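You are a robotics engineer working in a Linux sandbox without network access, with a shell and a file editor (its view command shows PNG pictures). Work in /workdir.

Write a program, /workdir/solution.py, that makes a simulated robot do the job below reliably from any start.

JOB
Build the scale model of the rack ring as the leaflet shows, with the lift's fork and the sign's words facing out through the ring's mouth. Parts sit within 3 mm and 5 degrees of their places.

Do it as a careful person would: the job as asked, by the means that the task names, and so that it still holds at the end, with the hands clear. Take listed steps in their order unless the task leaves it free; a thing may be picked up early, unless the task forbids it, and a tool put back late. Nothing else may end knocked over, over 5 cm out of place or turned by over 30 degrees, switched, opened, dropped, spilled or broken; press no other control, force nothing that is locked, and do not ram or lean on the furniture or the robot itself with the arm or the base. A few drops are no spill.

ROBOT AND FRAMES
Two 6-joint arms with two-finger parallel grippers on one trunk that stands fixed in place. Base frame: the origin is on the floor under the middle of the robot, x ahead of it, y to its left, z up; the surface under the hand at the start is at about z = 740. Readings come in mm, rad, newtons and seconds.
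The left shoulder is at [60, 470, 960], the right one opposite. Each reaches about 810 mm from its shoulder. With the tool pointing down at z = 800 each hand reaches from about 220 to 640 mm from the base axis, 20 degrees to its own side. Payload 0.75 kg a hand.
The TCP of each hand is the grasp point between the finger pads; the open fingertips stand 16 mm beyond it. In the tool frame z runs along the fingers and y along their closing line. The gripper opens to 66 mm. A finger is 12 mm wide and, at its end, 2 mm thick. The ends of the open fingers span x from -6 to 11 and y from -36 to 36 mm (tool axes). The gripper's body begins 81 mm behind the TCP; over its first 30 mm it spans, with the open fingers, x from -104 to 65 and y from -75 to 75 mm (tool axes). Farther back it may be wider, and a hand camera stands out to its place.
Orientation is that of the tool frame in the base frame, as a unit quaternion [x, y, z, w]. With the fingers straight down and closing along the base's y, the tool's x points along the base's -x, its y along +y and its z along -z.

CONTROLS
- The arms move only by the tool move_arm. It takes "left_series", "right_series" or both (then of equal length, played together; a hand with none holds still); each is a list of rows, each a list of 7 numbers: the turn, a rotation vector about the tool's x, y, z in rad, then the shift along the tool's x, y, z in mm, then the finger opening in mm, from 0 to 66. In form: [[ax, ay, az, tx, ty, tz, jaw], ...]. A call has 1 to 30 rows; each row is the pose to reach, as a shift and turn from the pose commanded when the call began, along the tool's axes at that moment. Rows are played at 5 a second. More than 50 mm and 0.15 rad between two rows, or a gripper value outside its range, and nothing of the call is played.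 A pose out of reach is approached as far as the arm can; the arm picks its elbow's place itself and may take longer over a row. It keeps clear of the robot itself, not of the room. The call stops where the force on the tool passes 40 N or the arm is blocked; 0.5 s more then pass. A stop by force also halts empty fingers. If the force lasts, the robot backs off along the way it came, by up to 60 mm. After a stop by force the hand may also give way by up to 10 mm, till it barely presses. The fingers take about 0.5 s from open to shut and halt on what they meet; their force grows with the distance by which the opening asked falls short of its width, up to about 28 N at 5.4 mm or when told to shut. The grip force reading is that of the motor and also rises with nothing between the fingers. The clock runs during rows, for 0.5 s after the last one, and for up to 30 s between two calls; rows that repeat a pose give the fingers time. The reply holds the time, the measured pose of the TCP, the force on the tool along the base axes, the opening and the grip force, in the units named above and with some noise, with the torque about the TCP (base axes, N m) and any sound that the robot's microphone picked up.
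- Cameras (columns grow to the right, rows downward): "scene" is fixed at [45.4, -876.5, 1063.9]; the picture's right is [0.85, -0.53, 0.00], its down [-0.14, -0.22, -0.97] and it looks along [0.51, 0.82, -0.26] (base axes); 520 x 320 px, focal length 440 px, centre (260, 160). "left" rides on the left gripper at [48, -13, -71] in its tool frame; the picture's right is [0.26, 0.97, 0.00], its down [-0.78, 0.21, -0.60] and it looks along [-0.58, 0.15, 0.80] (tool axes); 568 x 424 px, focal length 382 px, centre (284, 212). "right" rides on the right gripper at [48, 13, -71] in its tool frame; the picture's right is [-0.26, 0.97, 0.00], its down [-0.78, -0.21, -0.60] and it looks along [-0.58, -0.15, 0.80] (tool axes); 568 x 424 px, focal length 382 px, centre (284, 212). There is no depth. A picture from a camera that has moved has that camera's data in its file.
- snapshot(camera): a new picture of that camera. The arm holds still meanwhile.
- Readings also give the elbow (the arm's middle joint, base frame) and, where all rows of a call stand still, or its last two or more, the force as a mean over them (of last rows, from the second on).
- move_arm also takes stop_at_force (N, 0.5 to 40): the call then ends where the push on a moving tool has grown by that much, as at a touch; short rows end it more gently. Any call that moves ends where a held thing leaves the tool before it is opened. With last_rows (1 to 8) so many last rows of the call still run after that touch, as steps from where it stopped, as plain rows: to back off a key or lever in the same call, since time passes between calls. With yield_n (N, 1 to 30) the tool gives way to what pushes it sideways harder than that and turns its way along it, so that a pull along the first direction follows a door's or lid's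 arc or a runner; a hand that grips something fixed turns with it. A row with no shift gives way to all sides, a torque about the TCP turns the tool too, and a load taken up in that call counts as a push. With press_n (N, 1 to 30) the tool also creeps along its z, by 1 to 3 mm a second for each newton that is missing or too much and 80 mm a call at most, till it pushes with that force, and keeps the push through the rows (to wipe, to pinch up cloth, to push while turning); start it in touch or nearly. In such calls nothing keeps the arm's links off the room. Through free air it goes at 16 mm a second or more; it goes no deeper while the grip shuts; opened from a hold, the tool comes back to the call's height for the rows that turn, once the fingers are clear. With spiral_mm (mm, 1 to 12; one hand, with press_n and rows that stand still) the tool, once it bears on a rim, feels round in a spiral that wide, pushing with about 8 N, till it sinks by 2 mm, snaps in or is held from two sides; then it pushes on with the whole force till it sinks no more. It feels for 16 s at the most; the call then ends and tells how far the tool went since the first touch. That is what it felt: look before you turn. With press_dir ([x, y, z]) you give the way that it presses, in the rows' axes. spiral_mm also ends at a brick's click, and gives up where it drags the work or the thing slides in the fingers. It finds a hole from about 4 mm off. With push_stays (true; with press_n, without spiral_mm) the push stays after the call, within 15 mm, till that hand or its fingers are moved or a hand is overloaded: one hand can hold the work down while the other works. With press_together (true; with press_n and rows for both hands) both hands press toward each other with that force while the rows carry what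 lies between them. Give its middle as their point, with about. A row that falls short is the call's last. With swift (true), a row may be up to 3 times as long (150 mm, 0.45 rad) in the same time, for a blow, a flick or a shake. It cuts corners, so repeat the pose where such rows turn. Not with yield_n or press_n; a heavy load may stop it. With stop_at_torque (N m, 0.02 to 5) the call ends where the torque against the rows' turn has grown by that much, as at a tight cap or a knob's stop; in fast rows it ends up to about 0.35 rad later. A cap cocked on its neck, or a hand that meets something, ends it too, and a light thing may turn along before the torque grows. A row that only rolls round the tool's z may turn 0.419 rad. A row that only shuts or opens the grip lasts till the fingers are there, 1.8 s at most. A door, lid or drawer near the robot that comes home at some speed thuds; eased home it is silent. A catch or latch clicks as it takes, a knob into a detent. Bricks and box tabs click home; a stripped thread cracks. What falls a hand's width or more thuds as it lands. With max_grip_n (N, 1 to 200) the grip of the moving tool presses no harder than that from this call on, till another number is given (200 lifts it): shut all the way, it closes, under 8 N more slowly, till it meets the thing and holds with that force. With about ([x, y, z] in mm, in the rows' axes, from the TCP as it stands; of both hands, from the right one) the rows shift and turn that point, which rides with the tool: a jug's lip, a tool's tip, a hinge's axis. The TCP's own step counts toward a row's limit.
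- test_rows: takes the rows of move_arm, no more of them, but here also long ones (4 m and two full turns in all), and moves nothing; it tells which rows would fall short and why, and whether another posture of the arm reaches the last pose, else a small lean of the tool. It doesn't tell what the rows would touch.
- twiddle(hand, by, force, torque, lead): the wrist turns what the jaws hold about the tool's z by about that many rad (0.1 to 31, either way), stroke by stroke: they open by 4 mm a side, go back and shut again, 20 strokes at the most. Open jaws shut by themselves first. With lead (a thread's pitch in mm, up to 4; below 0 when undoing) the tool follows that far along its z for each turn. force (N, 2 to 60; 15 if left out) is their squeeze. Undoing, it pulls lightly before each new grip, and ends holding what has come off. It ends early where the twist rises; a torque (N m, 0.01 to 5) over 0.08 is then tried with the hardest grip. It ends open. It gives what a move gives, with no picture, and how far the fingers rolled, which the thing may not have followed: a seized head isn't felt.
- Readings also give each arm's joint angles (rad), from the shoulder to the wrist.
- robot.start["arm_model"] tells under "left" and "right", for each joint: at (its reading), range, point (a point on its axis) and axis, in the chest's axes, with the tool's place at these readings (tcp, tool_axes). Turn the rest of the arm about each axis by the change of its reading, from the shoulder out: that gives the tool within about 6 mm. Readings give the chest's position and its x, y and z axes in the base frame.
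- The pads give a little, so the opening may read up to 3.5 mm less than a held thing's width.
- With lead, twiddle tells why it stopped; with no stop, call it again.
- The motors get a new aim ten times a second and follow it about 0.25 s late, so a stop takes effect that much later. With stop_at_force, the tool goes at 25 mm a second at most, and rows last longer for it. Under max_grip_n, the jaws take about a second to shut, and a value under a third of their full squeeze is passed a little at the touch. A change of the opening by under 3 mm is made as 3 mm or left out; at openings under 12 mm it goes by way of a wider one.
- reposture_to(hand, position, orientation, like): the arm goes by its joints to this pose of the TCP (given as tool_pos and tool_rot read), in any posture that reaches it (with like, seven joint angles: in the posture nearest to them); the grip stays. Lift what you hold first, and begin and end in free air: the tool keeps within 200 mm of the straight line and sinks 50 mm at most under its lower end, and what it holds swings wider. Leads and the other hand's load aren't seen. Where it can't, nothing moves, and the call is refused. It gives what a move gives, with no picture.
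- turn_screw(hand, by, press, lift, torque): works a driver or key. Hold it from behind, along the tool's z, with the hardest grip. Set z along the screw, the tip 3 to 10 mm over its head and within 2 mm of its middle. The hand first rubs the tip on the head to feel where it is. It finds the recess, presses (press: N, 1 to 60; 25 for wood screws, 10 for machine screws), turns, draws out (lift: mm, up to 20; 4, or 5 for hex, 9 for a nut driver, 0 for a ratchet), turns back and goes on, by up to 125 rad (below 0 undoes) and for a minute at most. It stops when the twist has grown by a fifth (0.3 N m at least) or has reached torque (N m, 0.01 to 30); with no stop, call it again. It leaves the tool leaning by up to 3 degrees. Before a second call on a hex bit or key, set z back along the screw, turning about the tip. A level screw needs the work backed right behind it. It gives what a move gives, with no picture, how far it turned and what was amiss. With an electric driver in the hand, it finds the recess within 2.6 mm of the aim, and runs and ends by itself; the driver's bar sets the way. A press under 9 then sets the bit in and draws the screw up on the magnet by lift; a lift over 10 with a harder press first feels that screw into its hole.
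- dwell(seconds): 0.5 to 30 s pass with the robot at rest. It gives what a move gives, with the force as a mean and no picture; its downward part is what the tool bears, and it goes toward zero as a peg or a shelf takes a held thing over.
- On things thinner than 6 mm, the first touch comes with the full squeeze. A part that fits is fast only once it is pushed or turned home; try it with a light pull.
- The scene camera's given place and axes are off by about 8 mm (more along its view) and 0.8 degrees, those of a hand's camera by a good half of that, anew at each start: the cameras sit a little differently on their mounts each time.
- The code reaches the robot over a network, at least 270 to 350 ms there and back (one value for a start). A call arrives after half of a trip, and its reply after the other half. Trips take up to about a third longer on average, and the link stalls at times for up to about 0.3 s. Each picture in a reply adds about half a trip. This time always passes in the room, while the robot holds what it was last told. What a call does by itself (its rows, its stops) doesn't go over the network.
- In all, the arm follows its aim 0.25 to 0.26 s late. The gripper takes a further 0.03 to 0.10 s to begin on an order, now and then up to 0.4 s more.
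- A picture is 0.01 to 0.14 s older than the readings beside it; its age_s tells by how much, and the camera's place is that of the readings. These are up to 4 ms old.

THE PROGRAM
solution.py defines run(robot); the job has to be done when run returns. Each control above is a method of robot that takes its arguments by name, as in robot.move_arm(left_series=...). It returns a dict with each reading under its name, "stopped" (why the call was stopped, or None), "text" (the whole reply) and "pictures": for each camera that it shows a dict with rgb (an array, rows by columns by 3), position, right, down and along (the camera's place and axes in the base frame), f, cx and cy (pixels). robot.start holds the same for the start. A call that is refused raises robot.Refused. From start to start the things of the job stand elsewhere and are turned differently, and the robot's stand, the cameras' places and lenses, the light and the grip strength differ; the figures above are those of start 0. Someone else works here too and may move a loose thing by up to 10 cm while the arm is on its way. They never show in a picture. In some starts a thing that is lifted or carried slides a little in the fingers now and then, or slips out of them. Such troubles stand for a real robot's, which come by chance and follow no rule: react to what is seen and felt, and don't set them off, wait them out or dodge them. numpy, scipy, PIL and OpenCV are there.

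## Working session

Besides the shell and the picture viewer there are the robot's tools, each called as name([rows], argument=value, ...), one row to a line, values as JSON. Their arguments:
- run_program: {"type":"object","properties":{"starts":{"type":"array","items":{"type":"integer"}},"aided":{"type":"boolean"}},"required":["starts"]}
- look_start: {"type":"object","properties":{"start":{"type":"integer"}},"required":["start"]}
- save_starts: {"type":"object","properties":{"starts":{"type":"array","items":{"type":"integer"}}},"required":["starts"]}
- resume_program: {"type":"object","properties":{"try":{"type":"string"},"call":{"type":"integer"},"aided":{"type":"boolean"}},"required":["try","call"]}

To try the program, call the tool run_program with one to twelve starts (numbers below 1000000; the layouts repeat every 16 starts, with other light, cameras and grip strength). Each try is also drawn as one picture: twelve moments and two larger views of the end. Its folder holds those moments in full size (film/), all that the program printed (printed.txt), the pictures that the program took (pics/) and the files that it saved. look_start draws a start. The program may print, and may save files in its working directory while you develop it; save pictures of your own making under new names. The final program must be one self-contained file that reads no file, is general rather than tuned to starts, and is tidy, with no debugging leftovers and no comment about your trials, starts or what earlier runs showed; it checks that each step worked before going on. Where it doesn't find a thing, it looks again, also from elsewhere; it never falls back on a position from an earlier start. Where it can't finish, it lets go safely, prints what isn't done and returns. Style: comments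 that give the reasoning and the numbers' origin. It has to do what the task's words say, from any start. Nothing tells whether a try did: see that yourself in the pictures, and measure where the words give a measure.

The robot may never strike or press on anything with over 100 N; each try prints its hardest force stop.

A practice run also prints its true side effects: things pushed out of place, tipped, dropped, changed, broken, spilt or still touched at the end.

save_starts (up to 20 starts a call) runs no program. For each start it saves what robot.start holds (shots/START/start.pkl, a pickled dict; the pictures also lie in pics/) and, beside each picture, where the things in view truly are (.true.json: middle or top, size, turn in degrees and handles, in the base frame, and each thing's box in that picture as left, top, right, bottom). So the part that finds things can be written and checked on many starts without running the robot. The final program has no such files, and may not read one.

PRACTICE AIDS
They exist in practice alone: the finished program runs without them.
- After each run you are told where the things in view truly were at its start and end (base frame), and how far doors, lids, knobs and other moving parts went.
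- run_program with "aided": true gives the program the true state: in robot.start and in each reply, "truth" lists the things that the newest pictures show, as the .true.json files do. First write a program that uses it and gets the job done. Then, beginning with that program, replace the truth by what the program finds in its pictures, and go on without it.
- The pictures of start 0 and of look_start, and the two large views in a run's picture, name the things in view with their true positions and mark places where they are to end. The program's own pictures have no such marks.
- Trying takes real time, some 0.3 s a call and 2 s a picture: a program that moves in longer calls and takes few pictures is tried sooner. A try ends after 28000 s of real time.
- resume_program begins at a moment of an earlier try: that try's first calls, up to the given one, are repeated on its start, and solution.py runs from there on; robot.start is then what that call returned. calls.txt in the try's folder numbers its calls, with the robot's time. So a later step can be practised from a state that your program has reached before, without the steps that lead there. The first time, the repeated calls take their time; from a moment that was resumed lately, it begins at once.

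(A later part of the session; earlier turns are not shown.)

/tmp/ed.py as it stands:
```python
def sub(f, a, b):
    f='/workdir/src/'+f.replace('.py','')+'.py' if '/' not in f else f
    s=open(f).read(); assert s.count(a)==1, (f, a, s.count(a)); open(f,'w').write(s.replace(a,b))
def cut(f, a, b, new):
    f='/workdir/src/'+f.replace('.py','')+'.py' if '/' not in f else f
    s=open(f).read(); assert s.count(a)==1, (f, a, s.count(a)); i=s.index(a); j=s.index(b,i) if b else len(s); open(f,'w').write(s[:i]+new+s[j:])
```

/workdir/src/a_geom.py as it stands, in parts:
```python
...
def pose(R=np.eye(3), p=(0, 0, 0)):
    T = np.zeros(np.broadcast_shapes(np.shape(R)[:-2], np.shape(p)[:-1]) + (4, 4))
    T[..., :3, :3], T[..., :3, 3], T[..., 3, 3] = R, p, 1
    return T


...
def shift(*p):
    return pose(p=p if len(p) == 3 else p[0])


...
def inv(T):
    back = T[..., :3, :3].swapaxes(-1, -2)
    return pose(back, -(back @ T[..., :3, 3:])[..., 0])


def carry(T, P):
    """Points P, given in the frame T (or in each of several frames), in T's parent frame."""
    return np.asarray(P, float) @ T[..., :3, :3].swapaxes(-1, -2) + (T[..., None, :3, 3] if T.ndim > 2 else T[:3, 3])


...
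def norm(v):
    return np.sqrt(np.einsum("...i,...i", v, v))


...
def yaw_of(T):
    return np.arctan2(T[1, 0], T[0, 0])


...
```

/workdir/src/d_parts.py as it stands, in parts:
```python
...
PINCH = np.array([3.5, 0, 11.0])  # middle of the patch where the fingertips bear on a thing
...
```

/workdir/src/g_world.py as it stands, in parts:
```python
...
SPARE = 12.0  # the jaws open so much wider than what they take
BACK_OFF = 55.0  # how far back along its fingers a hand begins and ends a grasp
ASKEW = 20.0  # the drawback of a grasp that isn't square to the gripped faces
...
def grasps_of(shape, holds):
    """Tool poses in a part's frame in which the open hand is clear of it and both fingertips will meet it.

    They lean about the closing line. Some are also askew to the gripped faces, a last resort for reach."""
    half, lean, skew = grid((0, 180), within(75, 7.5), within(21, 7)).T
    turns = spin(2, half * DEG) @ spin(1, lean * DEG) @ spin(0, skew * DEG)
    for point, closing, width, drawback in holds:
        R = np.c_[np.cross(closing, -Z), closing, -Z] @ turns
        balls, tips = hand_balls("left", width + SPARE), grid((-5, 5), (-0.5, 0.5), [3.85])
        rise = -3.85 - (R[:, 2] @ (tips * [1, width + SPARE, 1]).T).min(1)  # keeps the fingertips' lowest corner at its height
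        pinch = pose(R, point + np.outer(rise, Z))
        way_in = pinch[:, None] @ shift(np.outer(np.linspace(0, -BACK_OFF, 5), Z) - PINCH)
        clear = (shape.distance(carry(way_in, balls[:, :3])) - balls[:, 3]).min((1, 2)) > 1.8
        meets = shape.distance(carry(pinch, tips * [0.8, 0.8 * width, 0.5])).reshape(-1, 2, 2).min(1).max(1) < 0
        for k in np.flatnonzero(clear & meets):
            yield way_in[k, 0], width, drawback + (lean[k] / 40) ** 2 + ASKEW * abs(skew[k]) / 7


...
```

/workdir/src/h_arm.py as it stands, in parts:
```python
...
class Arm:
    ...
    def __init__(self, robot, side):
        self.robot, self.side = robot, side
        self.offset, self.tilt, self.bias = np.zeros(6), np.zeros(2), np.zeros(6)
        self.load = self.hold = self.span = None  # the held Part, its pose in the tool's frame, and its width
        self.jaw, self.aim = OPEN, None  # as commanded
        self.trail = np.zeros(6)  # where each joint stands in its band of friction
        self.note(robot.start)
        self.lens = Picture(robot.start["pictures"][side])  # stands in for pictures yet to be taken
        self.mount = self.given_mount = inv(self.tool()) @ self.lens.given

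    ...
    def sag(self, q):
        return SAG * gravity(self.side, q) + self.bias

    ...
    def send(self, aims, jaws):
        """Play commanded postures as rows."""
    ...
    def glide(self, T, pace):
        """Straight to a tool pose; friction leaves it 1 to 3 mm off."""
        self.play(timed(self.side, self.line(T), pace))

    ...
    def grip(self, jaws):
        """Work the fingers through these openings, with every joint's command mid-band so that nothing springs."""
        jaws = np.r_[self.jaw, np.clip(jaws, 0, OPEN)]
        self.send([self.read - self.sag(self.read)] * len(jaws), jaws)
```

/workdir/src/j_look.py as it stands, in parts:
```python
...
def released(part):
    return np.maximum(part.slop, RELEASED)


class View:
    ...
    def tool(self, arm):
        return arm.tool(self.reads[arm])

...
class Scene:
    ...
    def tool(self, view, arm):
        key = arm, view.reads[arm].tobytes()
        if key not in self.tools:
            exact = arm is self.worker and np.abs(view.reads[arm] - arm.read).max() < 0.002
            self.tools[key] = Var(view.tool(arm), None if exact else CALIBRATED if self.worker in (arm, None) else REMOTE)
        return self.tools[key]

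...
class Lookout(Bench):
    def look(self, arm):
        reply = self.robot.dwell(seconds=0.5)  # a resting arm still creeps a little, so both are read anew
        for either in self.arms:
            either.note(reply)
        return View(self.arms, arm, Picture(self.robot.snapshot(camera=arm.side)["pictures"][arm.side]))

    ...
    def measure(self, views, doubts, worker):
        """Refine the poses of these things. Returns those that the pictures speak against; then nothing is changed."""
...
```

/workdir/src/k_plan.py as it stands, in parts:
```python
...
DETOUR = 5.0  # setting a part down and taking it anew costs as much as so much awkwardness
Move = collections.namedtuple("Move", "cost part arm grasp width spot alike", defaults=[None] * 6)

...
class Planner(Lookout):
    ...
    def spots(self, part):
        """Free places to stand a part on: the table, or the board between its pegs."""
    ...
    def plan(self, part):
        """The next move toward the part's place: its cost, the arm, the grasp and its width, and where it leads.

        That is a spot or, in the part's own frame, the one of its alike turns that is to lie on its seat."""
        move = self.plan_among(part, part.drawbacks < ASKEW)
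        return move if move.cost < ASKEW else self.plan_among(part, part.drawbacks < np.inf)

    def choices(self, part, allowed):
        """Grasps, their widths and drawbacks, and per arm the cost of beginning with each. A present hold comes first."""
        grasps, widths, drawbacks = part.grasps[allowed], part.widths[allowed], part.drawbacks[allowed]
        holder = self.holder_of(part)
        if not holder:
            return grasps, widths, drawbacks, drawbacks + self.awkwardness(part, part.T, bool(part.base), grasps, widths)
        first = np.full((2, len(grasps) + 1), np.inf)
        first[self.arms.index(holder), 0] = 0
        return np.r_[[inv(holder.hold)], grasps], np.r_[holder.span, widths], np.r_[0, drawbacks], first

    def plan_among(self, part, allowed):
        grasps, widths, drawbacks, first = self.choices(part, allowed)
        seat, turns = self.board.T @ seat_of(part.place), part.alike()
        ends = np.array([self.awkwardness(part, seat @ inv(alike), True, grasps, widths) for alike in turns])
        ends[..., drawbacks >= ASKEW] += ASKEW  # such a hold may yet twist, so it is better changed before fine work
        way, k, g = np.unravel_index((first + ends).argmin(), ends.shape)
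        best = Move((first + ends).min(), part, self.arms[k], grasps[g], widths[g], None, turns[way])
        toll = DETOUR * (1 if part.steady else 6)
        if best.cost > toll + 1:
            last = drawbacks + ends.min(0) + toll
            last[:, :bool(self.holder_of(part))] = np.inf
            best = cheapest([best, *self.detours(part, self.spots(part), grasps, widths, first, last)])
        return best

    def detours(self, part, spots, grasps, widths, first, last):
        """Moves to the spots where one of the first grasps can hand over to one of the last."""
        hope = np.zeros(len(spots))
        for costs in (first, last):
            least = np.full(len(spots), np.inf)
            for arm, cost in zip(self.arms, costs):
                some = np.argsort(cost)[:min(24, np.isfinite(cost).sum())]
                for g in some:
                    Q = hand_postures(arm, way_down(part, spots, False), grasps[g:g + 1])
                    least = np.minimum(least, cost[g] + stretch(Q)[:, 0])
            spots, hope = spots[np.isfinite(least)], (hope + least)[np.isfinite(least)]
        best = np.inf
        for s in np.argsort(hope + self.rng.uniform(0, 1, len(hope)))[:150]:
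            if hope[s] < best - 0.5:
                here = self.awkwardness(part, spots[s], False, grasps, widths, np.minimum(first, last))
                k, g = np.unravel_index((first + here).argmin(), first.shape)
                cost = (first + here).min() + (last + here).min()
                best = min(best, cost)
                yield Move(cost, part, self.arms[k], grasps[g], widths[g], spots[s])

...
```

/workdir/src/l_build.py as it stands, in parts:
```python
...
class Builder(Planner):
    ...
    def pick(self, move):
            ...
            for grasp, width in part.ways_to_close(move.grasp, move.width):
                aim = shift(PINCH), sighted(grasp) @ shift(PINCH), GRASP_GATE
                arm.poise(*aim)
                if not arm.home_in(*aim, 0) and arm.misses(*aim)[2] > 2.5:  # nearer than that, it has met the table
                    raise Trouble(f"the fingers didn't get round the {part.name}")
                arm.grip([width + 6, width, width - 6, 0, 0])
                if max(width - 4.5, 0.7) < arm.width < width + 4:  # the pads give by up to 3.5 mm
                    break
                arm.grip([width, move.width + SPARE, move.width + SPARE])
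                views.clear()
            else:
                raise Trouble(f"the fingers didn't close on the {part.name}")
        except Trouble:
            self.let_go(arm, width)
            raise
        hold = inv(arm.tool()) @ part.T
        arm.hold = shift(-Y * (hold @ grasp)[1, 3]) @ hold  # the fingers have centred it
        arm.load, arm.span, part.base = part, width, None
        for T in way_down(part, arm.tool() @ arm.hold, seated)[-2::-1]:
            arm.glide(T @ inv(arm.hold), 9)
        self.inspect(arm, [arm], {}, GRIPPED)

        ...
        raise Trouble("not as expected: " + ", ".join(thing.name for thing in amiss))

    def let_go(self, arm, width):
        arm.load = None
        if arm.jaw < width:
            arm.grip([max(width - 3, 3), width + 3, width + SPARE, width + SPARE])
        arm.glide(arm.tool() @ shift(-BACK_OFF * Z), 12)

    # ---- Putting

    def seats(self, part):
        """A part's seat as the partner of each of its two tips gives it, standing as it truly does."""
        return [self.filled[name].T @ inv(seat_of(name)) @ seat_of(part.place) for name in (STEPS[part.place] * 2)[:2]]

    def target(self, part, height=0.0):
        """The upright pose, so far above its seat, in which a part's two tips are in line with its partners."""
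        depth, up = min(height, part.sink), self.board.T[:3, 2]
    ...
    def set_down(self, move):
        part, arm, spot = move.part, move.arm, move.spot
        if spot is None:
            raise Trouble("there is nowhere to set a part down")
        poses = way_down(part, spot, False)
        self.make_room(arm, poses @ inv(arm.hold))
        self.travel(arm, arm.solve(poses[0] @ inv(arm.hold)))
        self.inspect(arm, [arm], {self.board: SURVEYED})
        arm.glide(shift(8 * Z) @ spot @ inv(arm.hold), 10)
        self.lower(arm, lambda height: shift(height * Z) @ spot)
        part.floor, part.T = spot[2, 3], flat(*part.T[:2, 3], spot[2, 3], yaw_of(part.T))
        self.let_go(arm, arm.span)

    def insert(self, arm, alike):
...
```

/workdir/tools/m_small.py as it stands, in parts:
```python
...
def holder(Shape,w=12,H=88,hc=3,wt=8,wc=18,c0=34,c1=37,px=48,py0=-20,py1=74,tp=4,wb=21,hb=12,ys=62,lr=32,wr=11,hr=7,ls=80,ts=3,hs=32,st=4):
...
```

```bash
cd /workdir; cat src/j_look.py src/f_find.py
```

```text
# ======================================================================================
# Looking: what the pictures tell about the arms and the things
# ======================================================================================

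# Spreads for Vars: three turns (degrees) and three shifts (mm).
UNCALIBRATED = (4, 4, 4, 15, 15, 15)  # a camera, by the task's figures
CALIBRATED = (0.2, 0.2, 0.2, 0.9, 0.9, 0.9)  # a tool, by the scatter that the calibration leaves
MOUNTED = (0.6, 0.6, 0.6, 6, 6, 8)  # a camera on its hand, by the task's figures
REMOTE = (0.35, 0.35, 0.35, 1.6, 1.6, 1.6)  # one tool against the other
SURVEYED = (0.3, 0.3, 0.7, 2.5, 2.5, 0.9)  # the board, against a calibrated tool
RELEASED = (2, 2, 2, 1.5, 1.5, 2.5)  # a part that may or may not sit in its place
# A load, in the tool's axes. The fingers leave it free to slide and to swing about y; as they close it may also twist.
HELD = (0.5, 6, 0.8, 3, 0.4, 3)
GRIPPED = (2, 6, 2, 3, 0.7, 3)
SLIPPED = (2, 18, 2, 6, 0.7, 6)
NEAR, WIDE = (5, 3, 2), (18, 11, 6, 3, 2)  # px that a fit reaches for edges, pass by pass
TABLE_AREA = (200, 850, -660, 660)  # all that the arms can reach


def standing(thing):
    """The spreads for a thing on a level top; the smaller it is, the less sure is its yaw."""
    return 0.3, 0.3, 900 / thing.shape.radius, 5, 5, 0.9


def released(part):
    return np.maximum(part.slop, RELEASED)


class View:
    """A hand camera's picture, with how both arms stood when it was taken."""

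    def __init__(self, arms, arm, picture):
        self.arm, self.picture = arm, picture
        self.reads, self.widths = {a: a.read for a in arms}, {a: a.width for a in arms}

    def tool(self, arm):
        return arm.tool(self.reads[arm])

    def camera(self):
        return self.tool(self.arm) @ self.arm.mount

    def hand(self, arm, chain):
        """The shapes of a hand that can show in the picture, its tool being placed by this chain."""
        fingers = [(shape, chain + [Var(shift(Y * sign * self.widths[arm] / 2))]) for sign, shape in FINGERS.items()]
        return fingers if arm is self.arm else fingers + [(PALMS[arm.side], chain)]

    def past_fingers(self):
        """The pixels that the camera's own fingers leave free."""
        free = np.ones(self.picture.size[::-1], np.uint8)
        for shape, chain in self.hand(self.arm, [Var(inv(self.arm.mount))]):
            for solid in shape.solids[:2]:
                corners = self.picture.project(carry(product(chain), solid.corners))
                cv2.fillConvexPoly(free, cv2.convexHull(corners.astype(np.int32)), 0)
        return cv2.erode(free, np.ones((7, 7))) > 0

    def shows(self, P, cameras, steepness, distance=1000):
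        """Which points such a picture shows from each camera pose, seen at least so steeply from above."""
        rays, uv = P - cameras[..., None, :3, 3], self.picture.project(carry(inv(cameras), P))
        u, v = np.moveaxis(uv.clip(0, self.picture.size - 1).astype(int), -1, 0)
        near = norm(rays) < np.minimum(distance, -rays[..., 2] / np.sin(steepness))
        return self.picture.inside(uv) & self.past_fingers()[v, u] & near


class Scene:
    """The bench as chains of Vars; doubts gives the spreads of the things that a fit may move.

    The worker's present pose is taken as exact, so that things are found where that arm will meet them."""

    def __init__(self, bench, doubts, worker=None):
        self.worker, self.tools, self.chains = worker, {}, {}
        self.holders = {arm.load: arm for arm in bench.arms if arm.load}
        for thing in bench.known():
            doubt = doubts.get(thing)
            if thing in self.holders:
                hold = self.holders[thing].hold
                pivot = pose(hold[:3, :3], PINCH)
                self.chains[thing] = [Var(pivot, doubt), Var(inv(pivot) @ hold)]
            elif thing.base:
                self.chains[thing] = self.chains[thing.base] + [Var(thing.seat, doubt)]
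                if thing in bench.filled.values():
                    self.chains[thing][-1].prior = inv(seat_of(thing.base.place)) @ seat_of(thing.place)
            else:
                self.chains[thing] = [Var(thing.T, doubt)]
                self.chains[thing][0].prior = flat(*thing.T[:2, 3], thing.floor, yaw_of(thing.T))

    def tool(self, view, arm):
        key = arm, view.reads[arm].tobytes()
        if key not in self.tools:
            exact = arm is self.worker and np.abs(view.reads[arm] - arm.read).max() < 0.002
            self.tools[key] = Var(view.tool(arm), None if exact else CALIBRATED if self.worker in (arm, None) else REMOTE)
        return self.tools[key]

    def chain(self, thing, view):
        return ([self.tool(view, self.holders[thing])] if thing in self.holders else []) + self.chains[thing]

    def sights(self, views, things):
        """A Sight of each of the things in each view that shows any of it."""
        sights = []
        for view in views:
            camera = [self.tool(view, view.arm), Var(view.arm.mount)]
            hands = [(*part, 0.8) for arm in view.reads for part in view.hand(arm, [self.tool(view, arm)])]
            for thing in things:
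                others = [(other.shape, self.chain(other, view), -0.3) for other in self.chains if other is not thing]
                sight = Sight(view.picture, camera, thing.shape, self.chain(thing, view), hands + others)
                sight.choose()
                sight.view, sight.thing = view, thing
                sights += [sight] * bool(sight.weight.sum() > 2)
        return sights

    def own_var(self, thing):
        return self.chains[thing][0 if thing in self.holders else -1]

    def keep(self):
        """Take the fitted poses as the true ones."""
        for thing, chain in self.chains.items():
            if thing in self.holders:
                self.holders[thing].hold = product(chain)
                thing.T = self.holders[thing].tool() @ product(chain)
            else:
                thing.move_to(product(chain))


class Lookout(Bench):
    def look(self, arm):
        reply = self.robot.dwell(seconds=0.5)  # a resting arm still creeps a little, so both are read anew
        for either in self.arms:
            either.note(reply)
        return View(self.arms, arm, Picture(self.robot.snapshot(camera=arm.side)["pictures"][arm.side]))

    def look_from(self, arm, Q, cost=0):
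        """A view from the cheapest of these postures, the way there counted in; in a list, which may be empty."""
        for q in Q[np.argsort(cost + np.abs(Q - arm.posture()).max(1))[:4]]:
            try:
                self.travel(arm, q, OPEN)
            except NoWay:
                continue
            return [self.look(arm)]
        return []

    def peek(self, arm, target, distance, steepness=(50, 90), earlier=()):
        """A view of a point, if possible from another side than these earlier ones."""
        Q = self.viewpoints(arm, np.asarray(target, float), distance, steepness)
        along = (forward(arm.side, Q) @ arm.mount)[:, :3, 2]
        return self.look_from(arm, Q, 4 * np.max([along @ view.camera()[:3, 2] for view in earlier], 0, initial=0))

    def measure(self, views, doubts, worker):
        """Refine the poses of these things. Returns those that the pictures speak against; then nothing is changed."""
        fits = []
        for rank, reaches in [(None, NEAR), *itertools.product(range(3), (NEAR, WIDE))]:
            scene = Scene(self, doubts, worker)
            sights = scene.sights(views, doubts)
            for thing in doubts:
                if thing is not worker.load:
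                    jog(scene.own_var(thing), [s for s in sights if s.thing is thing and s.view.arm is worker], rank)
            for view in (view for view in views if view.arm is not worker):
                for camera in aim_search([s for s in sights if s.view is view], 0.02, 0.006, most=1):
                    scene.tool(view, view.arm).T = camera @ inv(view.arm.mount)
            if worker.load in doubts and rank is not None:  # what stands still settles the cameras, which then tell the hold
                fit([s for s in sights if s.thing is not worker.load], reaches)
                jog(scene.own_var(worker.load), [s for s in sights if s.thing is worker.load], rank)
            fit(sights, reaches)
            due, share = np.reshape([support([s]) for s in sights], (-1, 2)).T
            own = {thing: due * [s.thing is thing for s in sights] for thing in doubts}
            shares = {thing: w @ share / (w.sum() + 1e-9) for thing, w in own.items() if w.sum() > 12 or len(doubts) == 1}
            good = min(shares.values(), default=1) > 0.68 and all(share[due > 30] > 0.55)  # a true fit finds 65 to 90 %
            amiss = [thing for thing in shares if shares[thing] < 0.5]
            fits.append(((share - 0.5) @ (due / (due + 30)) - 0.01 * len(fits), good, amiss, scene))
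            _, good, amiss, scene = max(fits, key=lambda result: result[0])
            if good and rank is not None:
                break
        if not amiss:
            scene.keep()
        return amiss

    # ---- Calibration: the readings are off by a constant angle in each joint, and the board shows by how much

    def find_board(self):
        for (x, y), arm in itertools.product(((450, 0), (350, 150), (350, -150), (550, 200), (550, -200)), self.arms):
            for view in self.peek(arm, (x, y, TABLE), (380, 460)):
                chart = Chart([view], TABLE_AREA, 5.0)
                for T, quarter in itertools.product(chart.candidates(self.board.shape, 1, TABLE, 2), (0, 2, 1, 3)):
                    self.board.T = T @ turn(Z * quarter * np.pi / 2)  # its square outline fits four ways
                    if self.take_bearing(view):
                        return
                self.board.T = None
        raise Trouble("the board wasn't found")

    def take_bearing(self, view):
        """Find the camera's pose over the board from the picture alone, and calibrate with it."""
        best = None
        camera = Var(view.camera(), UNCALIBRATED)
        fingers = [(*part, 1.5) for part in view.hand(view.arm, [camera, Var(inv(view.arm.mount))])]
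        sight = Sight(view.picture, [camera], self.board.shape, [Var(self.board.T)], fingers)
        for camera.T in aim_search([sight], 0.16, 0.1, blur=4.0):
            covariance = fit([sight], (14, 8, 4, 2))
            due, share = support([sight])
            if due > 100 and share > 0.6 and colour_match([sight], 0) > 0.6 and (best is None or share > best[0]):
                best = share, inv(self.board.T) @ camera.T, covariance
        if best:
            self.bearings.append((view, *best[1:]))
            self.fit_arms()
        return best is not None

    def fit_mount(self, arm, views):
        """The camera's place on the hand, from the fingers' edges."""
        camera = Var(arm.given_mount, MOUNTED)
        sights = [Sight(view.picture, [camera], shape, chain) for view in views for shape, chain in view.hand(arm, [])]
        moves = shift(grid(within(18, 1.2), within(15, 1.2), within(24, 2)))
        camera.T = inv(moves[scan(sights[:4], moves, 4.0).argmax()]) @ camera.T
        covariance = fit(sights, (10, 6, 3, 2))
        arm.mount, self.mounts[arm] = camera.T, (camera.T, whitener(covariance, 0.1, 0.15))

    def fit_arms(self):
        """Least squares for the board's place and, per arm, its offsets, its tilt and its camera's mount."""
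        views, cameras, covariances = zip(*self.bearings)
        weights = np.array([whitener(covariance, 0.03, 0.2) for covariance in covariances])
        reads, cameras = np.array([view.reads[view.arm] for view in views]), np.array(cameras)

        def residuals(x):
            self.board.T, parts = flat(*x[:2], TABLE, x[2]), []
            for arm, values in zip(self.arms, x[3:].reshape(2, -1)):
                mount, weight = self.mounts[arm]
                arm.offset, arm.tilt, arm.mount = values[:6], values[6:8], nudged(mount, values[8:])
                own = np.array([view.arm is arm for view in views])
                if own.any():
                    misses = gap(self.board.T @ cameras[own], arm.tool(reads[own]) @ arm.mount)
                    parts.append((weights[own] @ misses[..., None]).ravel())
                parts += [values[:8] / DEG / [1, 0.7, 0.7, 3, 2, 3, 0.4, 0.4], weight @ values[8:]]
            return np.concatenate(parts)

        x = np.r_[self.board.T[:2, 3], yaw_of(self.board.T), *(np.r_[a.offset, a.tilt, np.zeros(6)] for a in self.arms)]
        for loss in ("linear", "soft_l1"):
            x = least_squares(residuals, x, x_scale="jac", loss=loss, f_scale=2, max_nfev=30).x
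        residuals(x)

    def calibrate(self):
        """Seven bearings per arm, from postures as unlike as possible, bring the tools to within about 1 mm."""
        self.bearings, self.mounts = [], {}
        for arm in self.arms:
            self.fit_mount(arm, [View(self.arms, arm, arm.lens)])
            arm.rest()
        self.park(self.arms[1])
        self.find_board()
        for arm in self.arms:
            self.park(self.other(arm))
            tried = [arm.posture()]
            for _ in range(14):
                Q = self.viewpoints(arm, self.board.T[:3, 3], (240, 360), (35, 90))
                novelty = norm((Q[:, None] - tried) * [2, 2, 2, 1, 1.5, 0.5]).min(1)
                for view in self.look_from(arm, Q, -4 * novelty):
                    tried.append(arm.posture())
                    self.take_bearing(view)
                views = [view for view, *_ in self.bearings if view.arm is arm]
                if len(views) == 7:
                    break
            if len(views) < 4:
                raise Trouble(f"the {arm.side} arm couldn't be calibrated")
            self.fit_mount(arm, views)
            self.fit_arms()
        return [view for view, *_ in self.bearings]

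    # ---- Finding things

    def rate(self, thing, T, views, reaches=NEAR):
        """Fit a standing thing from a guess. Returns how well the pictures bear it out (0 to 1), and its pose."""
        thing.T = T
        scene = Scene(self, {thing: standing(thing)})
        sights = sorted(scene.sights(views, [thing]), key=lambda s: -s.weight.sum())[:6]
        thing.T = None
        if not sights:
            return 0.0, T
        fit(sights, reaches)
        due, share = support(sights)
        return share * due / (due + 5) * min(1.0, 0.1 + 1.5 * colour_match(sights)), product(scene.chains[thing])

    def search(self, things, views, area=TABLE_AREA):
        """Look for these things, standing anywhere in the area; those that aren't found are left without a pose."""
        chart = Chart(views, area, 1.5)
        for thing in things:
            thing.T = None
        for thing in things:
            rated = [(0.0, None)]
            for T in chart.candidates(thing.outline, thing.turns, thing.floor, 14):
                middle = carry(T, thing.shape.centre)
                if all(other.shape.distance(carry(inv(other.T), middle)) > 6 for other in self.known()):
                    rated.append(self.rate(thing, T, views))
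                if rated[-1][0] > 0.62:
                    break
            score, T = max(rated, key=lambda result: result[0])
            thing.T = T if score > 0.58 else None

    def find_leaflet(self):
        """It only has to be kept clear of. Its outline is searched for behind the board, facing the robot."""
        leaflet, middle, views = self.things["leaflet"], flat(800, 0, TABLE, -90 * DEG), []
        moves = changes(grid([0], [0], within(30, 2), within(300, 15), within(160, 6), [0]))
        behind = carry(inv(middle @ moves) @ self.board.T, self.board.shape.corners[:4])[..., 1].max(1) < -105
        moves = moves[behind]
        for arm in self.arms[::-1] * 3:
            views += self.peek(arm, (760, self.board.T[1, 3] + 0.15 * SHOULDER[arm.side][1], 800), (360, 480), (25, 55))
            sights = [Sight(view.picture, [Var(view.camera())], leaflet.shape, [Var(middle)]) for view in views]
            score, leaflet.T = max((self.rate(leaflet, middle @ moves[k], views, (10, 6, 3))
                                    for k in np.argsort(-scan(sights, moves, 4.0, -300))[:12]), key=lambda result: result[0])
            if score > 0.65 and len(views) > 1:
                break

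    def find_in_holder(self, views):
        """The mast and the sign stand in their holder."""
        for name, y in (("mast", 0), ("sign", HOLDER_SIGN_AT)):
            thing = self.things[name]
            if thing.T is None and self.things["holder"].T is not None:
                thing.floor = TABLE + HOLDER_PLATE
                score, T = self.rate(thing, self.things["holder"].T @ shift(0, y, HOLDER_PLATE), views)
                thing.T = T if score > 0.4 else None

    def read_sign(self):
        """Look which face has the words, and turn the sign's pose round if need be. True if it was right."""
        sign = self.things["sign"]
        for arm in [arm for arm in self.arms if not arm.load] * 3:
            Q = self.viewpoints(arm, carry(sign.T, sign.shape.centre), (140, 280), (15, 55))
            square_on = np.abs((forward(arm.side, Q) @ arm.mount)[:, :3, 2] @ sign.T[:3, 1])
            for view in self.look_from(arm, Q[square_on > 0.45], -3 * square_on[square_on > 0.45]):
                if self.measure([view], {sign: RELEASED}, arm):
                    continue
                for sight in Scene(self, {}).sights([view], [sign]):
                    M, picture = sight.relative(), view.picture
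                    eye = inv(M)[:3, 3]
                    P = grid(within(32, 1), [1.5 * np.sign(eye[1])], np.arange(11, 23, 2))
                    uv = picture.project(carry(M, P))
                    at = tuple(np.rint(uv[sight.unhidden(eye, P, np.flatnonzero(picture.inside(uv)))]).astype(int).T[::-1])
                    if len(at[0]) > len(P) / 2:
                        # Over the letters brightness changes by 0.07 to 0.2 of itself per pixel, on the back by under 0.02.
                        change = np.median(np.hypot(picture.gx, picture.gy)[at][:, 0]) - picture.grain
                        right = (change > 0.04 * np.percentile(picture.rgb[at].mean(1), 85)) == (eye[1] < 0)
                        if not right:
                            sign.move_to(sign.T @ turn(Z * np.pi))
                        return right
        raise Trouble("the sign couldn't be read")

    def survey(self):
        views = self.calibrate()
        self.find_leaflet()
        held = [self.things["mast"], self.things["sign"]]
        for count in (5, 3, 3, 3):
            self.sweep(views, TABLE_AREA, count)
            self.search([thing for thing in self.things.values() if thing.T is None and thing not in held], views)
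            self.find_in_holder(views)
            if len(self.known()) == len(self.things):
                break
        else:
            raise Trouble("not found: " + ", ".join(name for name, thing in self.things.items() if thing.T is None))
        self.unseen, self.bearings = [], []
        # The table's edges aren't known, but it is there between the things that stand on it.
        self.table_top = ConvexHull(np.vstack([carry(thing.T, thing.dots)[:, :2] for thing in self.known()])).equations

    def sweep(self, views, area, count):
        """Add so many views per free arm, each aimed to cover the most of what has been seen the least."""
        cells = grid(np.arange(*area[:2], 30), np.arange(*area[2:], 30), [TABLE + 20])
        for arm in self.arms[::-1]:
            near = norm(cells[:, :2] - SHOULDER[arm.side][:2]) < 760
            if arm.load or not near.any():
                continue
            self.park(self.other(arm))
            own = View(self.arms, arm, arm.lens)
            own.widths[arm] = OPEN
            for _ in range(count):
                seen = sum(view.shows(cells, view.camera(), 35 * DEG, 500) * (1 if view.arm is arm else 0.7) for view in views)
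                Q = self.viewpoints(arm, self.rng.choice(cells, 4000), (290, 400), (45, 90), most=300)
                gain = own.shows(cells, forward(arm.side, Q) @ arm.mount, 35 * DEG, 500) @ (near * 0.35 ** seen)
                views += self.look_from(arm, Q, -8 * gain / (gain.max(initial=0) + 1e-9))


def whitener(covariance, degrees, mm):
    """The matrix that turns a pose's error into standard deviations, with a floor under the covariance."""
    return np.linalg.cholesky(np.linalg.inv(covariance + np.diag(np.repeat([degrees * DEG, mm], 3) ** 2))).T


class Chart:
    """The edges of several views, projected down onto level planes, for finding things that stand.

    A thing's level edges fall on one another at their own height only, so other edges fade."""

    def __init__(self, views, area, cell):
        self.origin, self.cell, self.shots = np.array(area[::2], float), cell, []
        self.size = np.array([fft.next_fast_len(int(n)) for n in (area[1::2] - self.origin) / cell])
        self.level, self.candidates = functools.cache(self.level), functools.cache(self.candidates)
        for view in views:
            picture, camera = view.picture, view.camera()
            v, u = np.nonzero((np.abs(picture.thin) > 0.15) & view.past_fingers())
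            edges, uv = picture.thin[v, u], np.c_[u, v] - picture.c
            along = np.c_[-np.sin(np.angle(edges) / 2), np.cos(np.angle(edges) / 2)]
            rays = [np.c_[(uv + k * along) / picture.f, np.ones(len(uv))] @ camera[:3, :3].T for k in (0, 1)]
            steep = unit(rays[0])[:, 2] < -0.35
            self.shots.append((view, np.abs(edges[steep]), [r[steep, :2] / r[steep, 2:] for r in rays]))

    def level(self, z):
        """The spectrum of the mean edges at this height."""
        total, cover, coarse = 0, 0.3, self.size // 5
        cells = self.origin + (np.indices(coarse).reshape(2, -1).T + 0.5) * self.cell * self.size / coarse
        for view, strength, slopes in self.shots:
            eye = view.camera()[:3, 3]
            a, b = ((eye[:2] + (z - eye[2]) * slope - self.origin) / self.cell for slope in slopes)
            inside = ((a > 0) & (a < self.size - 1)).all(1)
            total = total + soften(splat(a[inside], (b - a)[inside], strength[inside], self.size), 1.2)
            cover = cover + view.shows(at_height(cells, z), view.camera(), 20 * DEG)
        return fft.fft2(total / cv2.resize(np.float32(cover).reshape(coarse), self.size[::-1]))

    def candidates(self, shape, turns, floor, most):
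        """The poses, standing at that height, in which a shape's chief level edges match best."""
        chief = (np.abs(shape.step[:, 2]) < 1e-6) & (shape.weight == 1)
        P, step = (shape.P[chief] - shape.centre * [1, 1, 0]), shape.step[chief]
        best, best_yaw = np.full(self.size, -1, np.float32), np.zeros(self.size)
        steps = int(0.8 * np.pi * norm(P[:, :2]).max() / self.cell / turns) + 2
        for yaw in np.linspace(0, 2 * np.pi / turns, steps, endpoint=False):
            spectrum, R = 0, rot(Z * yaw)[:2, :2]
            for z in np.unique(P[:, 2].round()):
                at = P[:, 2].round() == z
                mask = splat(P[at, :2] @ R.T / self.cell, step[at, :2] @ R.T, 1.0, self.size)
                spectrum = spectrum + self.level(floor + z) * fft.fft2(mask).conj()
            score = fft.ifft2(spectrum).real
            best_yaw[score > best] = yaw
            best = np.maximum(best, score)
        peaks = np.argwhere(best == cv2.dilate(best, np.ones((7, 7))))
        peaks = peaks[np.argsort(-best[tuple(peaks.T)])[:most]]
        return [flat(*(self.origin + self.cell * at), floor, best_yaw[tuple(at)]) @ shift(shape.centre * [-1, -1, 0])
                for at in peaks]


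def splat(points, steps, strength, size):
    """Short pieces of edge summed into cells (which wrap round), each by its length and twice its angle."""
    cells = np.zeros(size, np.complex64)
    values = strength * (steps[:, 0] + 1j * steps[:, 1]) ** 2 / np.maximum(norm(steps), 1e-9)
    np.add.at(cells, tuple((np.rint(points).astype(int) % size).T), values.astype(np.complex64))
    return cells
```

```bash
cd /workdir; cat tools/x_release.py; cat tools/x_log.py; cat /tmp/ed.py; ls runs/033_start28 | grep cp_ | tr '\n' ' '; ls runs/033_start24 | grep cp_ | tr '\n' ' '
```

```text
def run(robot):
    side, other = "right", "left"
    def shot(tag, m):
        r = robot.snapshot(camera=other)
        print(tag, m[side + "_tool_pos"], m[side + "_contact_force"], m[side + "_width"], [(t["centre"], t["tilt"]) for t in r["truth"] if "rack" in t["name"] and abs(t["centre"][1] + 113) < 50])
    R = Rotation.from_quat(robot.start["right_tool_rot"]).as_matrix()
    def go(by, jaw):
        shot((by, jaw), robot.move_arm(right_series=[[0, 0, 0, *(R.T @ by), jaw]] * 2))
    go([0, 0, 0], 33)
    for k in range(4):
        go([0, 0, -3], 33)
    go([0, 0, 0], 38)
    go([0, 0, 0], 43.4)


# ---- development harness (not part of the final program)
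import pickle, time, traceback
np.set_printoptions(precision=2, suppress=True, linewidth=220)
_LOG = []; _CTX = dict(clock=0, calls=0, snaps=0, n=0, truth=[], force=0, text='')
_U = np.r_[[1 / DEG] * 3, 1, 1, 1]
def log(*a):
    with open('log.txt', 'a') as f: print(f"[{_CTX['calls']} {_CTX['clock']:.0f}s]", *a, file=f)
def state_of(b):
    return dict(things={n: (t.T, t.seat, t.place, t.floor, t.base and t.base.name) for n, t in b.things.items()},
                arms={a.side: {k: (v.name if k == 'load' and v else v) for k, v in vars(a).items() if k not in ('robot', 'lens')} for a in b.arms},
                filled={k: v.name for k, v in b.filled.items()}, table_top=getattr(b, 'table_top', None), unseen=len(b.unseen))
def restore(b, st):
    for n, (T, seat, place, floor, *base) in st['things'].items():
        t = b.things[n]; t.T, t.seat, t.floor = T, seat, floor
        t.base = (base[0] and b.things[base[0]]) if base else b.board if seat is not None else None
        if isinstance(t, Part): t.place = place
    for a in b.arms:
        vars(a).update(st['arms'][a.side]); a.load = a.load and b.things[a.load]
    b.filled = {k: b.things[v] for k, v in st['filled'].items()}; b.table_top = st['table_top']
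    if not st['unseen']: b.unseen = []
class Tap:
    def __init__(self, robot): self.r, self.start, self.Refused = robot, robot.start, robot.Refused
    def __getattr__(self, name):
        def call(**k):
            r = getattr(self.r, name)(**k)
            _CTX['calls'] += 1; _CTX['clock'] = r.get('clock', _CTX['clock']); _CTX['reply'] = r
            if name == 'snapshot': _CTX['snaps'] += 1; _CTX['truth'] = r.get('truth', [])
            if r.get('stopped'): log('STOPPED', name, r['text'][:600])
            else:
                extra = [l for l in r['text'].split('\n') if any(w in l.lower() for w in ('sound', 'thud', 'click', 'heard', 'crack'))]
                if extra: log('HEARD', extra)
            return r
        return call
def wrap(cls, name, before=None, after=None):
    f = getattr(cls, name)
    def g(self, *a, **k):
        c = before(self, *a, **k) if before else None
        r = f(self, *a, **k)
        if after: after(self, r, c, *a, **k)
        return r
    setattr(cls, name, g)
def _look(self, view, c, arm): view.index = _CTX['snaps']
wrap(Lookout, 'look', after=_look)
def pack(views): return [(v.arm.side, v.index, {a.side: r for a, r in v.reads.items()}, {a.side: w for a, w in v.widths.items()}) for v in views]
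def _m0(self, views, doubts, worker, *a, **k):
    _CTX['n'] += 1
    pickle.dump(dict(state=state_of(self), views=pack(views), doubts={t.name: d for t, d in doubts.items()}, worker=worker.side, truth=_CTX['truth']), open(f"m_{_CTX['n']:03d}.pkl", 'wb'))
    return {t: t.T for t in doubts}
def _m1(self, amiss, old, views, doubts, worker, *a, **k):
    sc = Scene(self, doubts, worker); ss = sc.sights(views, doubts); out = []
    for t in doubts:
        sup = ' '.join('%d/%.2f' % support([s for s in ss if s.thing is t and s.view is v]) for v in views)
        out.append(f"{t.name[:8]} {sup} {gap(t.T, old[t]) * _U if t.T is not None and old[t] is not None else None}")
    log(f"m{_CTX['n']}", 'AMISS ' + str([t.name for t in amiss]) if amiss else '', ' | '.join(out))
wrap(Lookout, 'measure', _m0, _m1)
def _s0(self, by): return self.tool()
def _s1(self, r, T, by):
    d = gap(self.tool(), T) * _U
    log('    creep' if _CTX.get('in') else '   slide', np.array(by), '->', d[3:], 'F', _CTX['reply'][self.side + '_contact_force'], offs(self, *_CTX['aim']) if _CTX.get('aim') else 'z %.1f' % (self.load.T[2, 3] if self.load else self.tool()[2, 3]))
wrap(Arm, 'slide', _s0, _s1)
def _c0(self, *a): _CTX['in'] = True
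def _c1(self, r, c, *a): _CTX['in'] = False; _CTX['creeps'] = _CTX.get('creeps', 0) + 1
wrap(Arm, 'creep', _c0, _c1)
def offs(self, frame, goal):
    m = gap(self.tool() @ frame, goal) * _U; R = rot(-Z * yaw_of(goal)); return np.r_[R @ m[:3], R @ m[3:]]
def _h0(self, frame, goal, *a): _CTX['creeps'] = 0; _CTX['aim'] = frame, goal
def _h1(self, r, c, frame, goal, gate, depth):
    _CTX['aim'] = None; log('  home_in depth', depth, r, 'creeps', _CTX['creeps'], 'off', offs(self, frame, goal))
wrap(Arm, 'home_in', _h0, _h1)
wrap(Arm, 'poise', after=lambda self, r, c, frame, goal, gate: log('  poised', offs(self, frame, goal)))
wrap(Arm, 'glide', after=lambda self, r, c, T, pace, **k: log('  glide miss', gap(self.tool(), T) * _U))
wrap(Arm, 'grip', _s0 and (lambda self, j: self.tool()), lambda self, r, T, j: log('  grip', np.array(j), 'width', self.width, 'force', _CTX['reply'][self.side + '_finger_force'], 'moved', gap(self.tool(), T) * _U))
wrap(Bench, 'travel', after=lambda self, r, c, arm, goal, *a, **k: log('  travel', arm.side, 'to', arm.tool()[:3, 3], 'miss', gap(arm.tool(), forward(arm.side, goal)) * _U, 'width', arm.width))
wrap(Builder, 'pick', lambda self, m: log('PICK', m.part.name, m.arm.side, 'cost %.1f' % m.cost, 'lean %.0f' % np.degrees(np.arccos(-m.grasp[2, 2])), 'at', m.part.T[:3, 3], 'spot', None if m.spot is None else m.spot[:3, 3]))
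wrap(Builder, 'lower', after=lambda self, h, c, *a, **k: log('  lowered to', h))
wrap(Builder, 'insert', lambda self, arm, *a: log('INSERT', arm.load.name, arm.load.place))
wrap(Builder, 'set_down', lambda self, m: log('SET DOWN', m.part and m.part.name, None if m.spot is None else m.spot[:3, 3]))
wrap(Builder, 'sits', after=lambda self, r, c, p: log('SITS', p.name, r, gap(inv(self.board.T) @ p.T, seat_of(p.place)) * _U))
def _f0(self, place):
    log('======== ADVANCE', place); pickle.dump(state_of(self), open(f"cp_{_CTX['calls']}_{place.replace(' ', '')}.pkl", 'wb'))
wrap(Builder, 'advance', _f0)
def _sv(self, r, c):
    for t in self.things.values(): t.T is None or log('  found', t.name, t.T[:3, 3], '%.0f' % (yaw_of(t.T) / DEG))
wrap(Lookout, 'survey', after=_sv)
_SENT = []
wrap(Arm, 'send', lambda self, *a: self.trail.copy(), lambda self, r, c, aims, jaws: _SENT.append((_CTX['calls'], self.side, 'creep' if _CTX.get('in') else len(aims), self.aim, self.read, self.bias.copy(), c, self.load and self.load.name)))
wrap(Lookout, 'look', after=lambda self, r, c, arm: _SENT.extend((_CTX['calls'], a.side, 'look', a.aim, a.read, a.bias.copy(), a.trail, a.load and a.load.name) for a in self.arms))
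wrap(Lookout, 'read_sign', after=lambda self, r, c: log('READ SIGN', r, '%.0f' % (yaw_of(self.things['sign'].T) / DEG)))
_print = print
def print(*a, **k):
    if 'file' not in k: log('PRINT', *a)
    _print(*a, **k)
_run = run
RESUME = None
def run(robot):
    t0 = time.time()
    pickle.dump({k: v for k, v in robot.start.items()}, open('start.pkl', 'wb'))
    try:
        if RESUME:
            st = pickle.load(open(RESUME, 'rb')); start = robot.start
            tap = Tap(robot); tap.start = pickle.load(open(RESUME.rsplit('/', 1)[0] + '/start.pkl', 'rb'))
            pickle.dump(tap.start, open('start.pkl', 'wb'))
            Lookout.survey = lambda self: restore(self, st)
            _run(tap)
        else:
            _run(Tap(robot))
    except Exception:
        log(traceback.format_exc()); _print('CRASH', traceback.format_exc().strip().split('\n')[-1])
    pickle.dump(_SENT, open('sent.pkl', 'wb'))
    log('END real %.0f s' % (time.time() - t0), _CTX['snaps'], 'pictures')

def sub(f, a, b):
    f='/workdir/src/'+f.replace('.py','')+'.py' if '/' not in f else f
    s=open(f).read(); assert s.count(a)==1, (f, a, s.count(a)); open(f,'w').write(s.replace(a,b))
def cut(f, a, b, new):
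    f='/workdir/src/'+f.replace('.py','')+'.py' if '/' not in f else f
    s=open(f).read(); assert s.count(a)==1, (f, a, s.count(a)); i=s.index(a); j=s.index(b,i) if b else len(s); open(f,'w').write(s[:i]+new+s[j:])
cp_145_mast.pkl cp_204_fork.pkl cp_280_bin.pkl cp_331_right.pkl cp_425_back.pkl cp_453_back.pkl cp_534_back.pkl cp_87_pedestal.pkl cp_141_mast.pkl cp_216_fork.pkl cp_278_bin.pkl cp_336_right.pkl cp_362_right.pkl cp_430_back.pkl cp_516_left.pkl cp_579_left.pkl cp_86_pedestal.pkl 
```

```bash
cd /workdir; cat > /tmp/e1.py <<'EOF'
exec(open('/tmp/ed.py').read())
sub('h_arm', """        self.send([self.read - self.sag(self.read)] * len(jaws), jaws)
""", """        self.send([self.read - self.sag(self.read)] * len(jaws), jaws)
        self.trail = np.zeros(6)
""")
sub('h_arm', """        self.load = self.hold = self.span = None  # the held Part, its pose in the tool's frame, and its width
""", """        self.load = self.hold = self.span = None  # the held Part, its pose in the tool's frame, and its width
        self.askew = False  # whether it was taken askew
""")
sub('g_world', """        pinch = pose(R, point + np.outer(rise, Z))
""", """        if point[2] > 50:  # this far over the table, it is the higher finger that keeps its height
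            rise -= (width + SPARE / 2) * np.abs(R[:, 2, 1])
        pinch = pose(R, point + np.outer(rise, Z))
""")
sub('k_plan', """Move = collections.namedtuple("Move", "cost part arm grasp width spot alike", defaults=[None] * 6)""",
 """Move = collections.namedtuple("Move", "cost part arm grasp width drawback spot alike", defaults=[None] * 7)""")
sub('k_plan', "np.r_[holder.span, widths], np.r_[0, drawbacks], first", "np.r_[holder.span, widths], np.r_[ASKEW * holder.askew, drawbacks], first")
sub('k_plan', "grasps[g], widths[g], None, turns[way])", "grasps[g], widths[g], drawbacks[g], None, turns[way])")
sub('k_plan', "grasps[g], widths[g], spots[s])", "grasps[g], widths[g], drawbacks[g], spots[s])")
sub('k_plan', '''        """The next move toward the part's place: its cost, the arm, the grasp and its width, and where it leads.''',
              '''        """The next move toward the part's place: its cost, the arm, the grasp, and where it leads.''')
sub('l_build', """                arm.grip([width, move.width + SPARE, move.width + SPARE])
""", """                self.open_from(arm, part, move.width)
""")
sub('l_build', """            self.let_go(arm, width)
            raise
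""", """            self.let_go(arm, part, move.width)
            raise
""")
sub('l_build', "arm.load, arm.span, part.base = part, width, None", "arm.load, arm.span, arm.askew, part.base = part, width, move.drawback >= ASKEW, None")
cut('l_build', "    def let_go(self, arm, width):", "    # ---- Putting", '''    def let_go(self, arm, part, width):
        arm.load = None
        if arm.jaw < width:
            self.open_from(arm, part, width)
        arm.glide(arm.tool() @ shift(-BACK_OFF * Z), 12)

    def open_from(self, arm, part, width):
        """A fingertip may stay hooked behind a section's thin rail. It comes free as the slack fingers sink."""
        if not isinstance(part, Section) or arm.width < 10:
            return arm.grip([max(width - 3, 3), width + 3, width + SPARE, width + SPARE])
        slack, pinched = arm.width + 5, carry(inv(part.T) @ arm.tool(), PINCH)

        def seen():
            self.measure([self.look(arm)], {part: released(part)}, arm)
            return carry(part.T, pinched)

        for _ in range(3):
            arm.grip([slack] * 3)
            top = arm.tool()[2, 3]
            for _ in range(3):
                if top - arm.tool()[2, 3] < 2:
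                    arm.glide(shift(-3.5 * Z) @ arm.tool(), 4)
            before = seen()
            arm.grip([width + SPARE] * 2)
            if norm(seen() - before) < 2.5:  # a hooked section follows its finger by over 4 mm
                break

''')
sub('l_build', """yaw_of(part.T))
        self.let_go(arm, arm.span)""", """yaw_of(part.T))
        self.let_go(arm, part, arm.span)""")
sub('l_build', """        self.let_go(arm, arm.span)
        if not self.verdict""", """        self.let_go(arm, part, arm.span)
        if not self.verdict""")
EOF
python /tmp/e1.py; grep -n "Move(" src/*.py; grep -n "^\[\(42[5-9]\|4[3-9].\|5[0-3].\) " runs/033_start28/log.txt | grep -v "creep\|slide\|glide" | cut -c1-170 | sed -n 1,70p
```

```text
src/k_plan.py:11:    return min(moves, key=lambda move: move.cost, default=Move(np.inf))
src/k_plan.py:97:        best = Move((first + ends).min(), part, self.arms[k], grasps[g], widths[g], drawbacks[g], None, turns[way])
src/k_plan.py:123:                yield Move(cost, part, self.arms[k], grasps[g], widths[g], drawbacks[g], spots[s])
333:[425 725s] m43  board 220/0.79 371/0.87 [-0.04 -0.02 -0.04  0.74  0.12 -0.11] | plain ra 186/0.76 156/0.71 [-0.02 -0.13  0.61 -2.9  -1.17 -2.4 ]
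334:[425 725s] SITS plain rack section 2 True [ 0.14  0.03 -0.11  0.24 -0.06 -0.08]
335:[425 725s] ======== ADVANCE back
336:[425 725s] PICK plain rack section 1 left cost 7.9 lean 8 at [500.11 160.49 740.47] spot [380. 140. 740.]
337:[427 739s]   travel left to [501.17 172.64 900.57] miss [-0.21 -0.03  0.26  0.48  0.39 -0.53] width 43.0
338:[429 741s] m44  plain ra 177/0.84 [-0.28  0.11 -0.37 -1.24 -0.47  0.05]
340:[432 744s] m45  plain ra 175/0.83 182/0.85 [ 0.05  0.01 -0.02 -0.02  0.16  0.05]
344:[435 749s]   poised [0.03 0.07 0.04 0.44 0.37 8.26]
349:[439 755s]   grip [37.4 31.4 25.4  0.   0. ] width 29.1 force 20.9 moved [-0.02 -0.06 -0.01  0.36 -0.21  0.2 ]
351:[442 758s] m46  plain ra 173/0.79 [-0.01  0.13  0.07  0.23  0.06 -0.07]
352:[442 758s] SET DOWN plain rack section 1 [380.   0. 752.]
353:[443 763s]   travel left to [377.39   3.03 902.59] miss [ 0.08  0.34 -0.35 -3.13 -0.85 -0.12] width 29.1
354:[445 764s] m47  board 75/0.87 [ 0.24  0.09  0.1  -0.13 -1.45  0.01] | plain ra 173/0.83 [-0.05 -0.03 -0.01  0.04 -0.09  0.02]
361:[451 773s]   lowered to 0.37378386653790585
362:[452 775s]   grip [28.4 34.4 43.4 43.4] width 43.6 force 0.0 moved [-0.28 -0.22 -0.    0.79 -1.31  1.04]
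364:[453 777s] ======== ADVANCE back
365:[453 777s] PICK plain rack section 1 right cost 2.2 lean 38 at [382.39  -1.77 752.  ] spot None
366:[454 781s]   travel left to [ 330.69  399.2  1011.85] miss [-0.03 -0.04  0.16  0.69 -0.3   1.85] width 43.6
367:[455 787s]   travel right to [383.65 -37.86 905.33] miss [ 0.49 -0.27  0.11  0.13  1.31  1.59] width 43.7
368:[457 788s] m48  plain ra 133/0.83 [ 0.04  0.04 -0.18  0.28  1.77  0.01]
370:[460 792s] m49  plain ra 131/0.77 132/0.86 [-0.05 -0.11 -0.06  0.16 -0.5  -0.21]
374:[463 797s]   poised [ 0.23  0.31  0.12 -1.71  0.56  9.99]
381:[469 806s]   grip [37.4 31.4 25.4  0.   0. ] width 30.1 force 20.5 moved [-0.06  0.25  0.28 -1.31  0.08  0.03]
383:[472 810s] m50  plain ra 141/0.80 [ 0.05 -0.71 -0.08  1.59  0.57  0.61]
384:[472 810s] INSERT plain rack section 1 back
385:[473 818s]   travel right to [ 606.66 -122.58  902.6 ] miss [-0.02 -0.16  0.44  0.55 -1.04  2.73] width 30.1
386:[475 820s] m51  board 13/0.88 [-0.15 -0.09 -0.09  1.86 -0.77 -0.42] | plain ra 141/0.82 [ 0.   -0.14  0.16  0.23  0.09 -0.03]
387:[476 825s]   travel left to [466.28 -48.97 874.12] miss [ 0.14 -0.38 -0.25 -1.66 -1.5   0.5 ] width 65.6
388:[482 831s] m52  board 220/0.52 12/0.87 [ 0.13 -0.15  0.18 -0.97  0.69 -0.54] | plain ra 216/0.59 141/0.83 [-0.05 -0.23  0.02  0.46 -0.06  0.01]
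391:[488 839s] m53  board 144/0.56 53/0.85 [-0.13 -0.04 -0.08 -0.44 -0.    0.21] | plain ra 214/0.59 140/0.82 [ 0.    0.    0.06 -0.04 -0.05  0.04]
395:[491 844s]   poised [ 0.45  0.49 -0.05 -2.    2.97 12.87]
396:[495 847s] m54  board 151/0.50 42/0.87 [ 0.03 -0.01 -0.09  0.02  0.09 -0.06] | plain ra 217/0.60 140/0.81 [ 0.02 -0.04 -0.    0.08 -0.01  0.02]
413:[510 865s]   lowered to 1.2426679940531358
414:[511 868s]   grip [28.4 34.4 43.4 43.4] width 43.3 force 0.2 moved [ 0.07  0.03 -0.03 -0.09  0.07  0.17]
416:[516 873s] m55 AMISS ['plain rack section 1'] board 136/0.52 89/0.85 [0. 0. 0. 0. 0. 0.] | plain ra 247/0.17 131/0.08 [0. 0. 0. 0. 0. 0.]
417:[517 877s]   travel left to [502.99 -52.56 872.33] miss [ 0.03 -0.26 -0.05  1.5   1.5   0.77] width 65.6
418:[520 882s]   travel right to [ 543.95 -260.65  892.93] miss [ 0.01 -0.04  0.13 -1.2   0.5   0.24] width 66.0
419:[522 883s] m56 AMISS ['plain rack section 1'] board 65/0.41 140/0.64 [0. 0. 0. 0. 0. 0.] | plain ra 238/0.18 147/0.17 [0. 0. 0. 0. 0. 0.]
420:[523 891s]   travel left to [587.65   9.08 915.97] miss [-0.01 -0.26 -0.11 -0.47  0.54  0.71] width 65.6
421:[526 897s]   travel right to [ 619.27 -184.8   969.99] miss [ 0.18 -0.17 -0.17 -0.8   0.18  2.64] width 66.0
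422:[528 898s] m57 AMISS ['plain rack section 1'] board 65/0.41 140/0.64 180/0.56 328/0.76 [0. 0. 0. 0. 0. 0.] | plain ra 238/0.18 147/0.17 192/0.17 219/0.12 [0. 0. 0. 0.
423:[529 906s]   travel left to [566.13 -45.78 904.48] miss [-0.09  0.    0.01  0.01 -2.71  1.22] width 65.6
424:[532 910s]   travel right to [ 610.98 -248.39  946.84] miss [ 0.14 -0.16  0.15  0.68  0.79 -0.03] width 66.0
425:[534 911s] m58 AMISS ['plain rack section 1'] board 65/0.41 140/0.64 180/0.56 328/0.76 160/0.49 240/0.78 [0. 0. 0. 0. 0. 0.] | plain ra 238/0.18 147/0.17 192/0.17 219
426:[534 911s] PRINT The plain rack section 1 isn't in its place.
427:[534 911s] ======== ADVANCE back
428:[534 911s] PICK plain rack section 1 right cost 3.2 lean 38 at [ 584.42 -115.37  752.77] spot None
429:[535 923s]   travel left to [ 329.25  399.2  1009.88] miss [-0.28  0.    0.27 -0.75 -0.3  -0.12] width 65.6
430:[536 927s]   travel right to [ 577.25 -152.52  907.34] miss [ 0.15 -0.36  0.31 -0.95  1.48  3.27] width 43.0
431:[538 928s] m59 AMISS ['plain rack section 1'] plain ra 129/0.10 [0. 0. 0. 0. 0. 0.]
433:[539 931s] PRINT Trouble: the plain rack section 1 isn't where it was.
```

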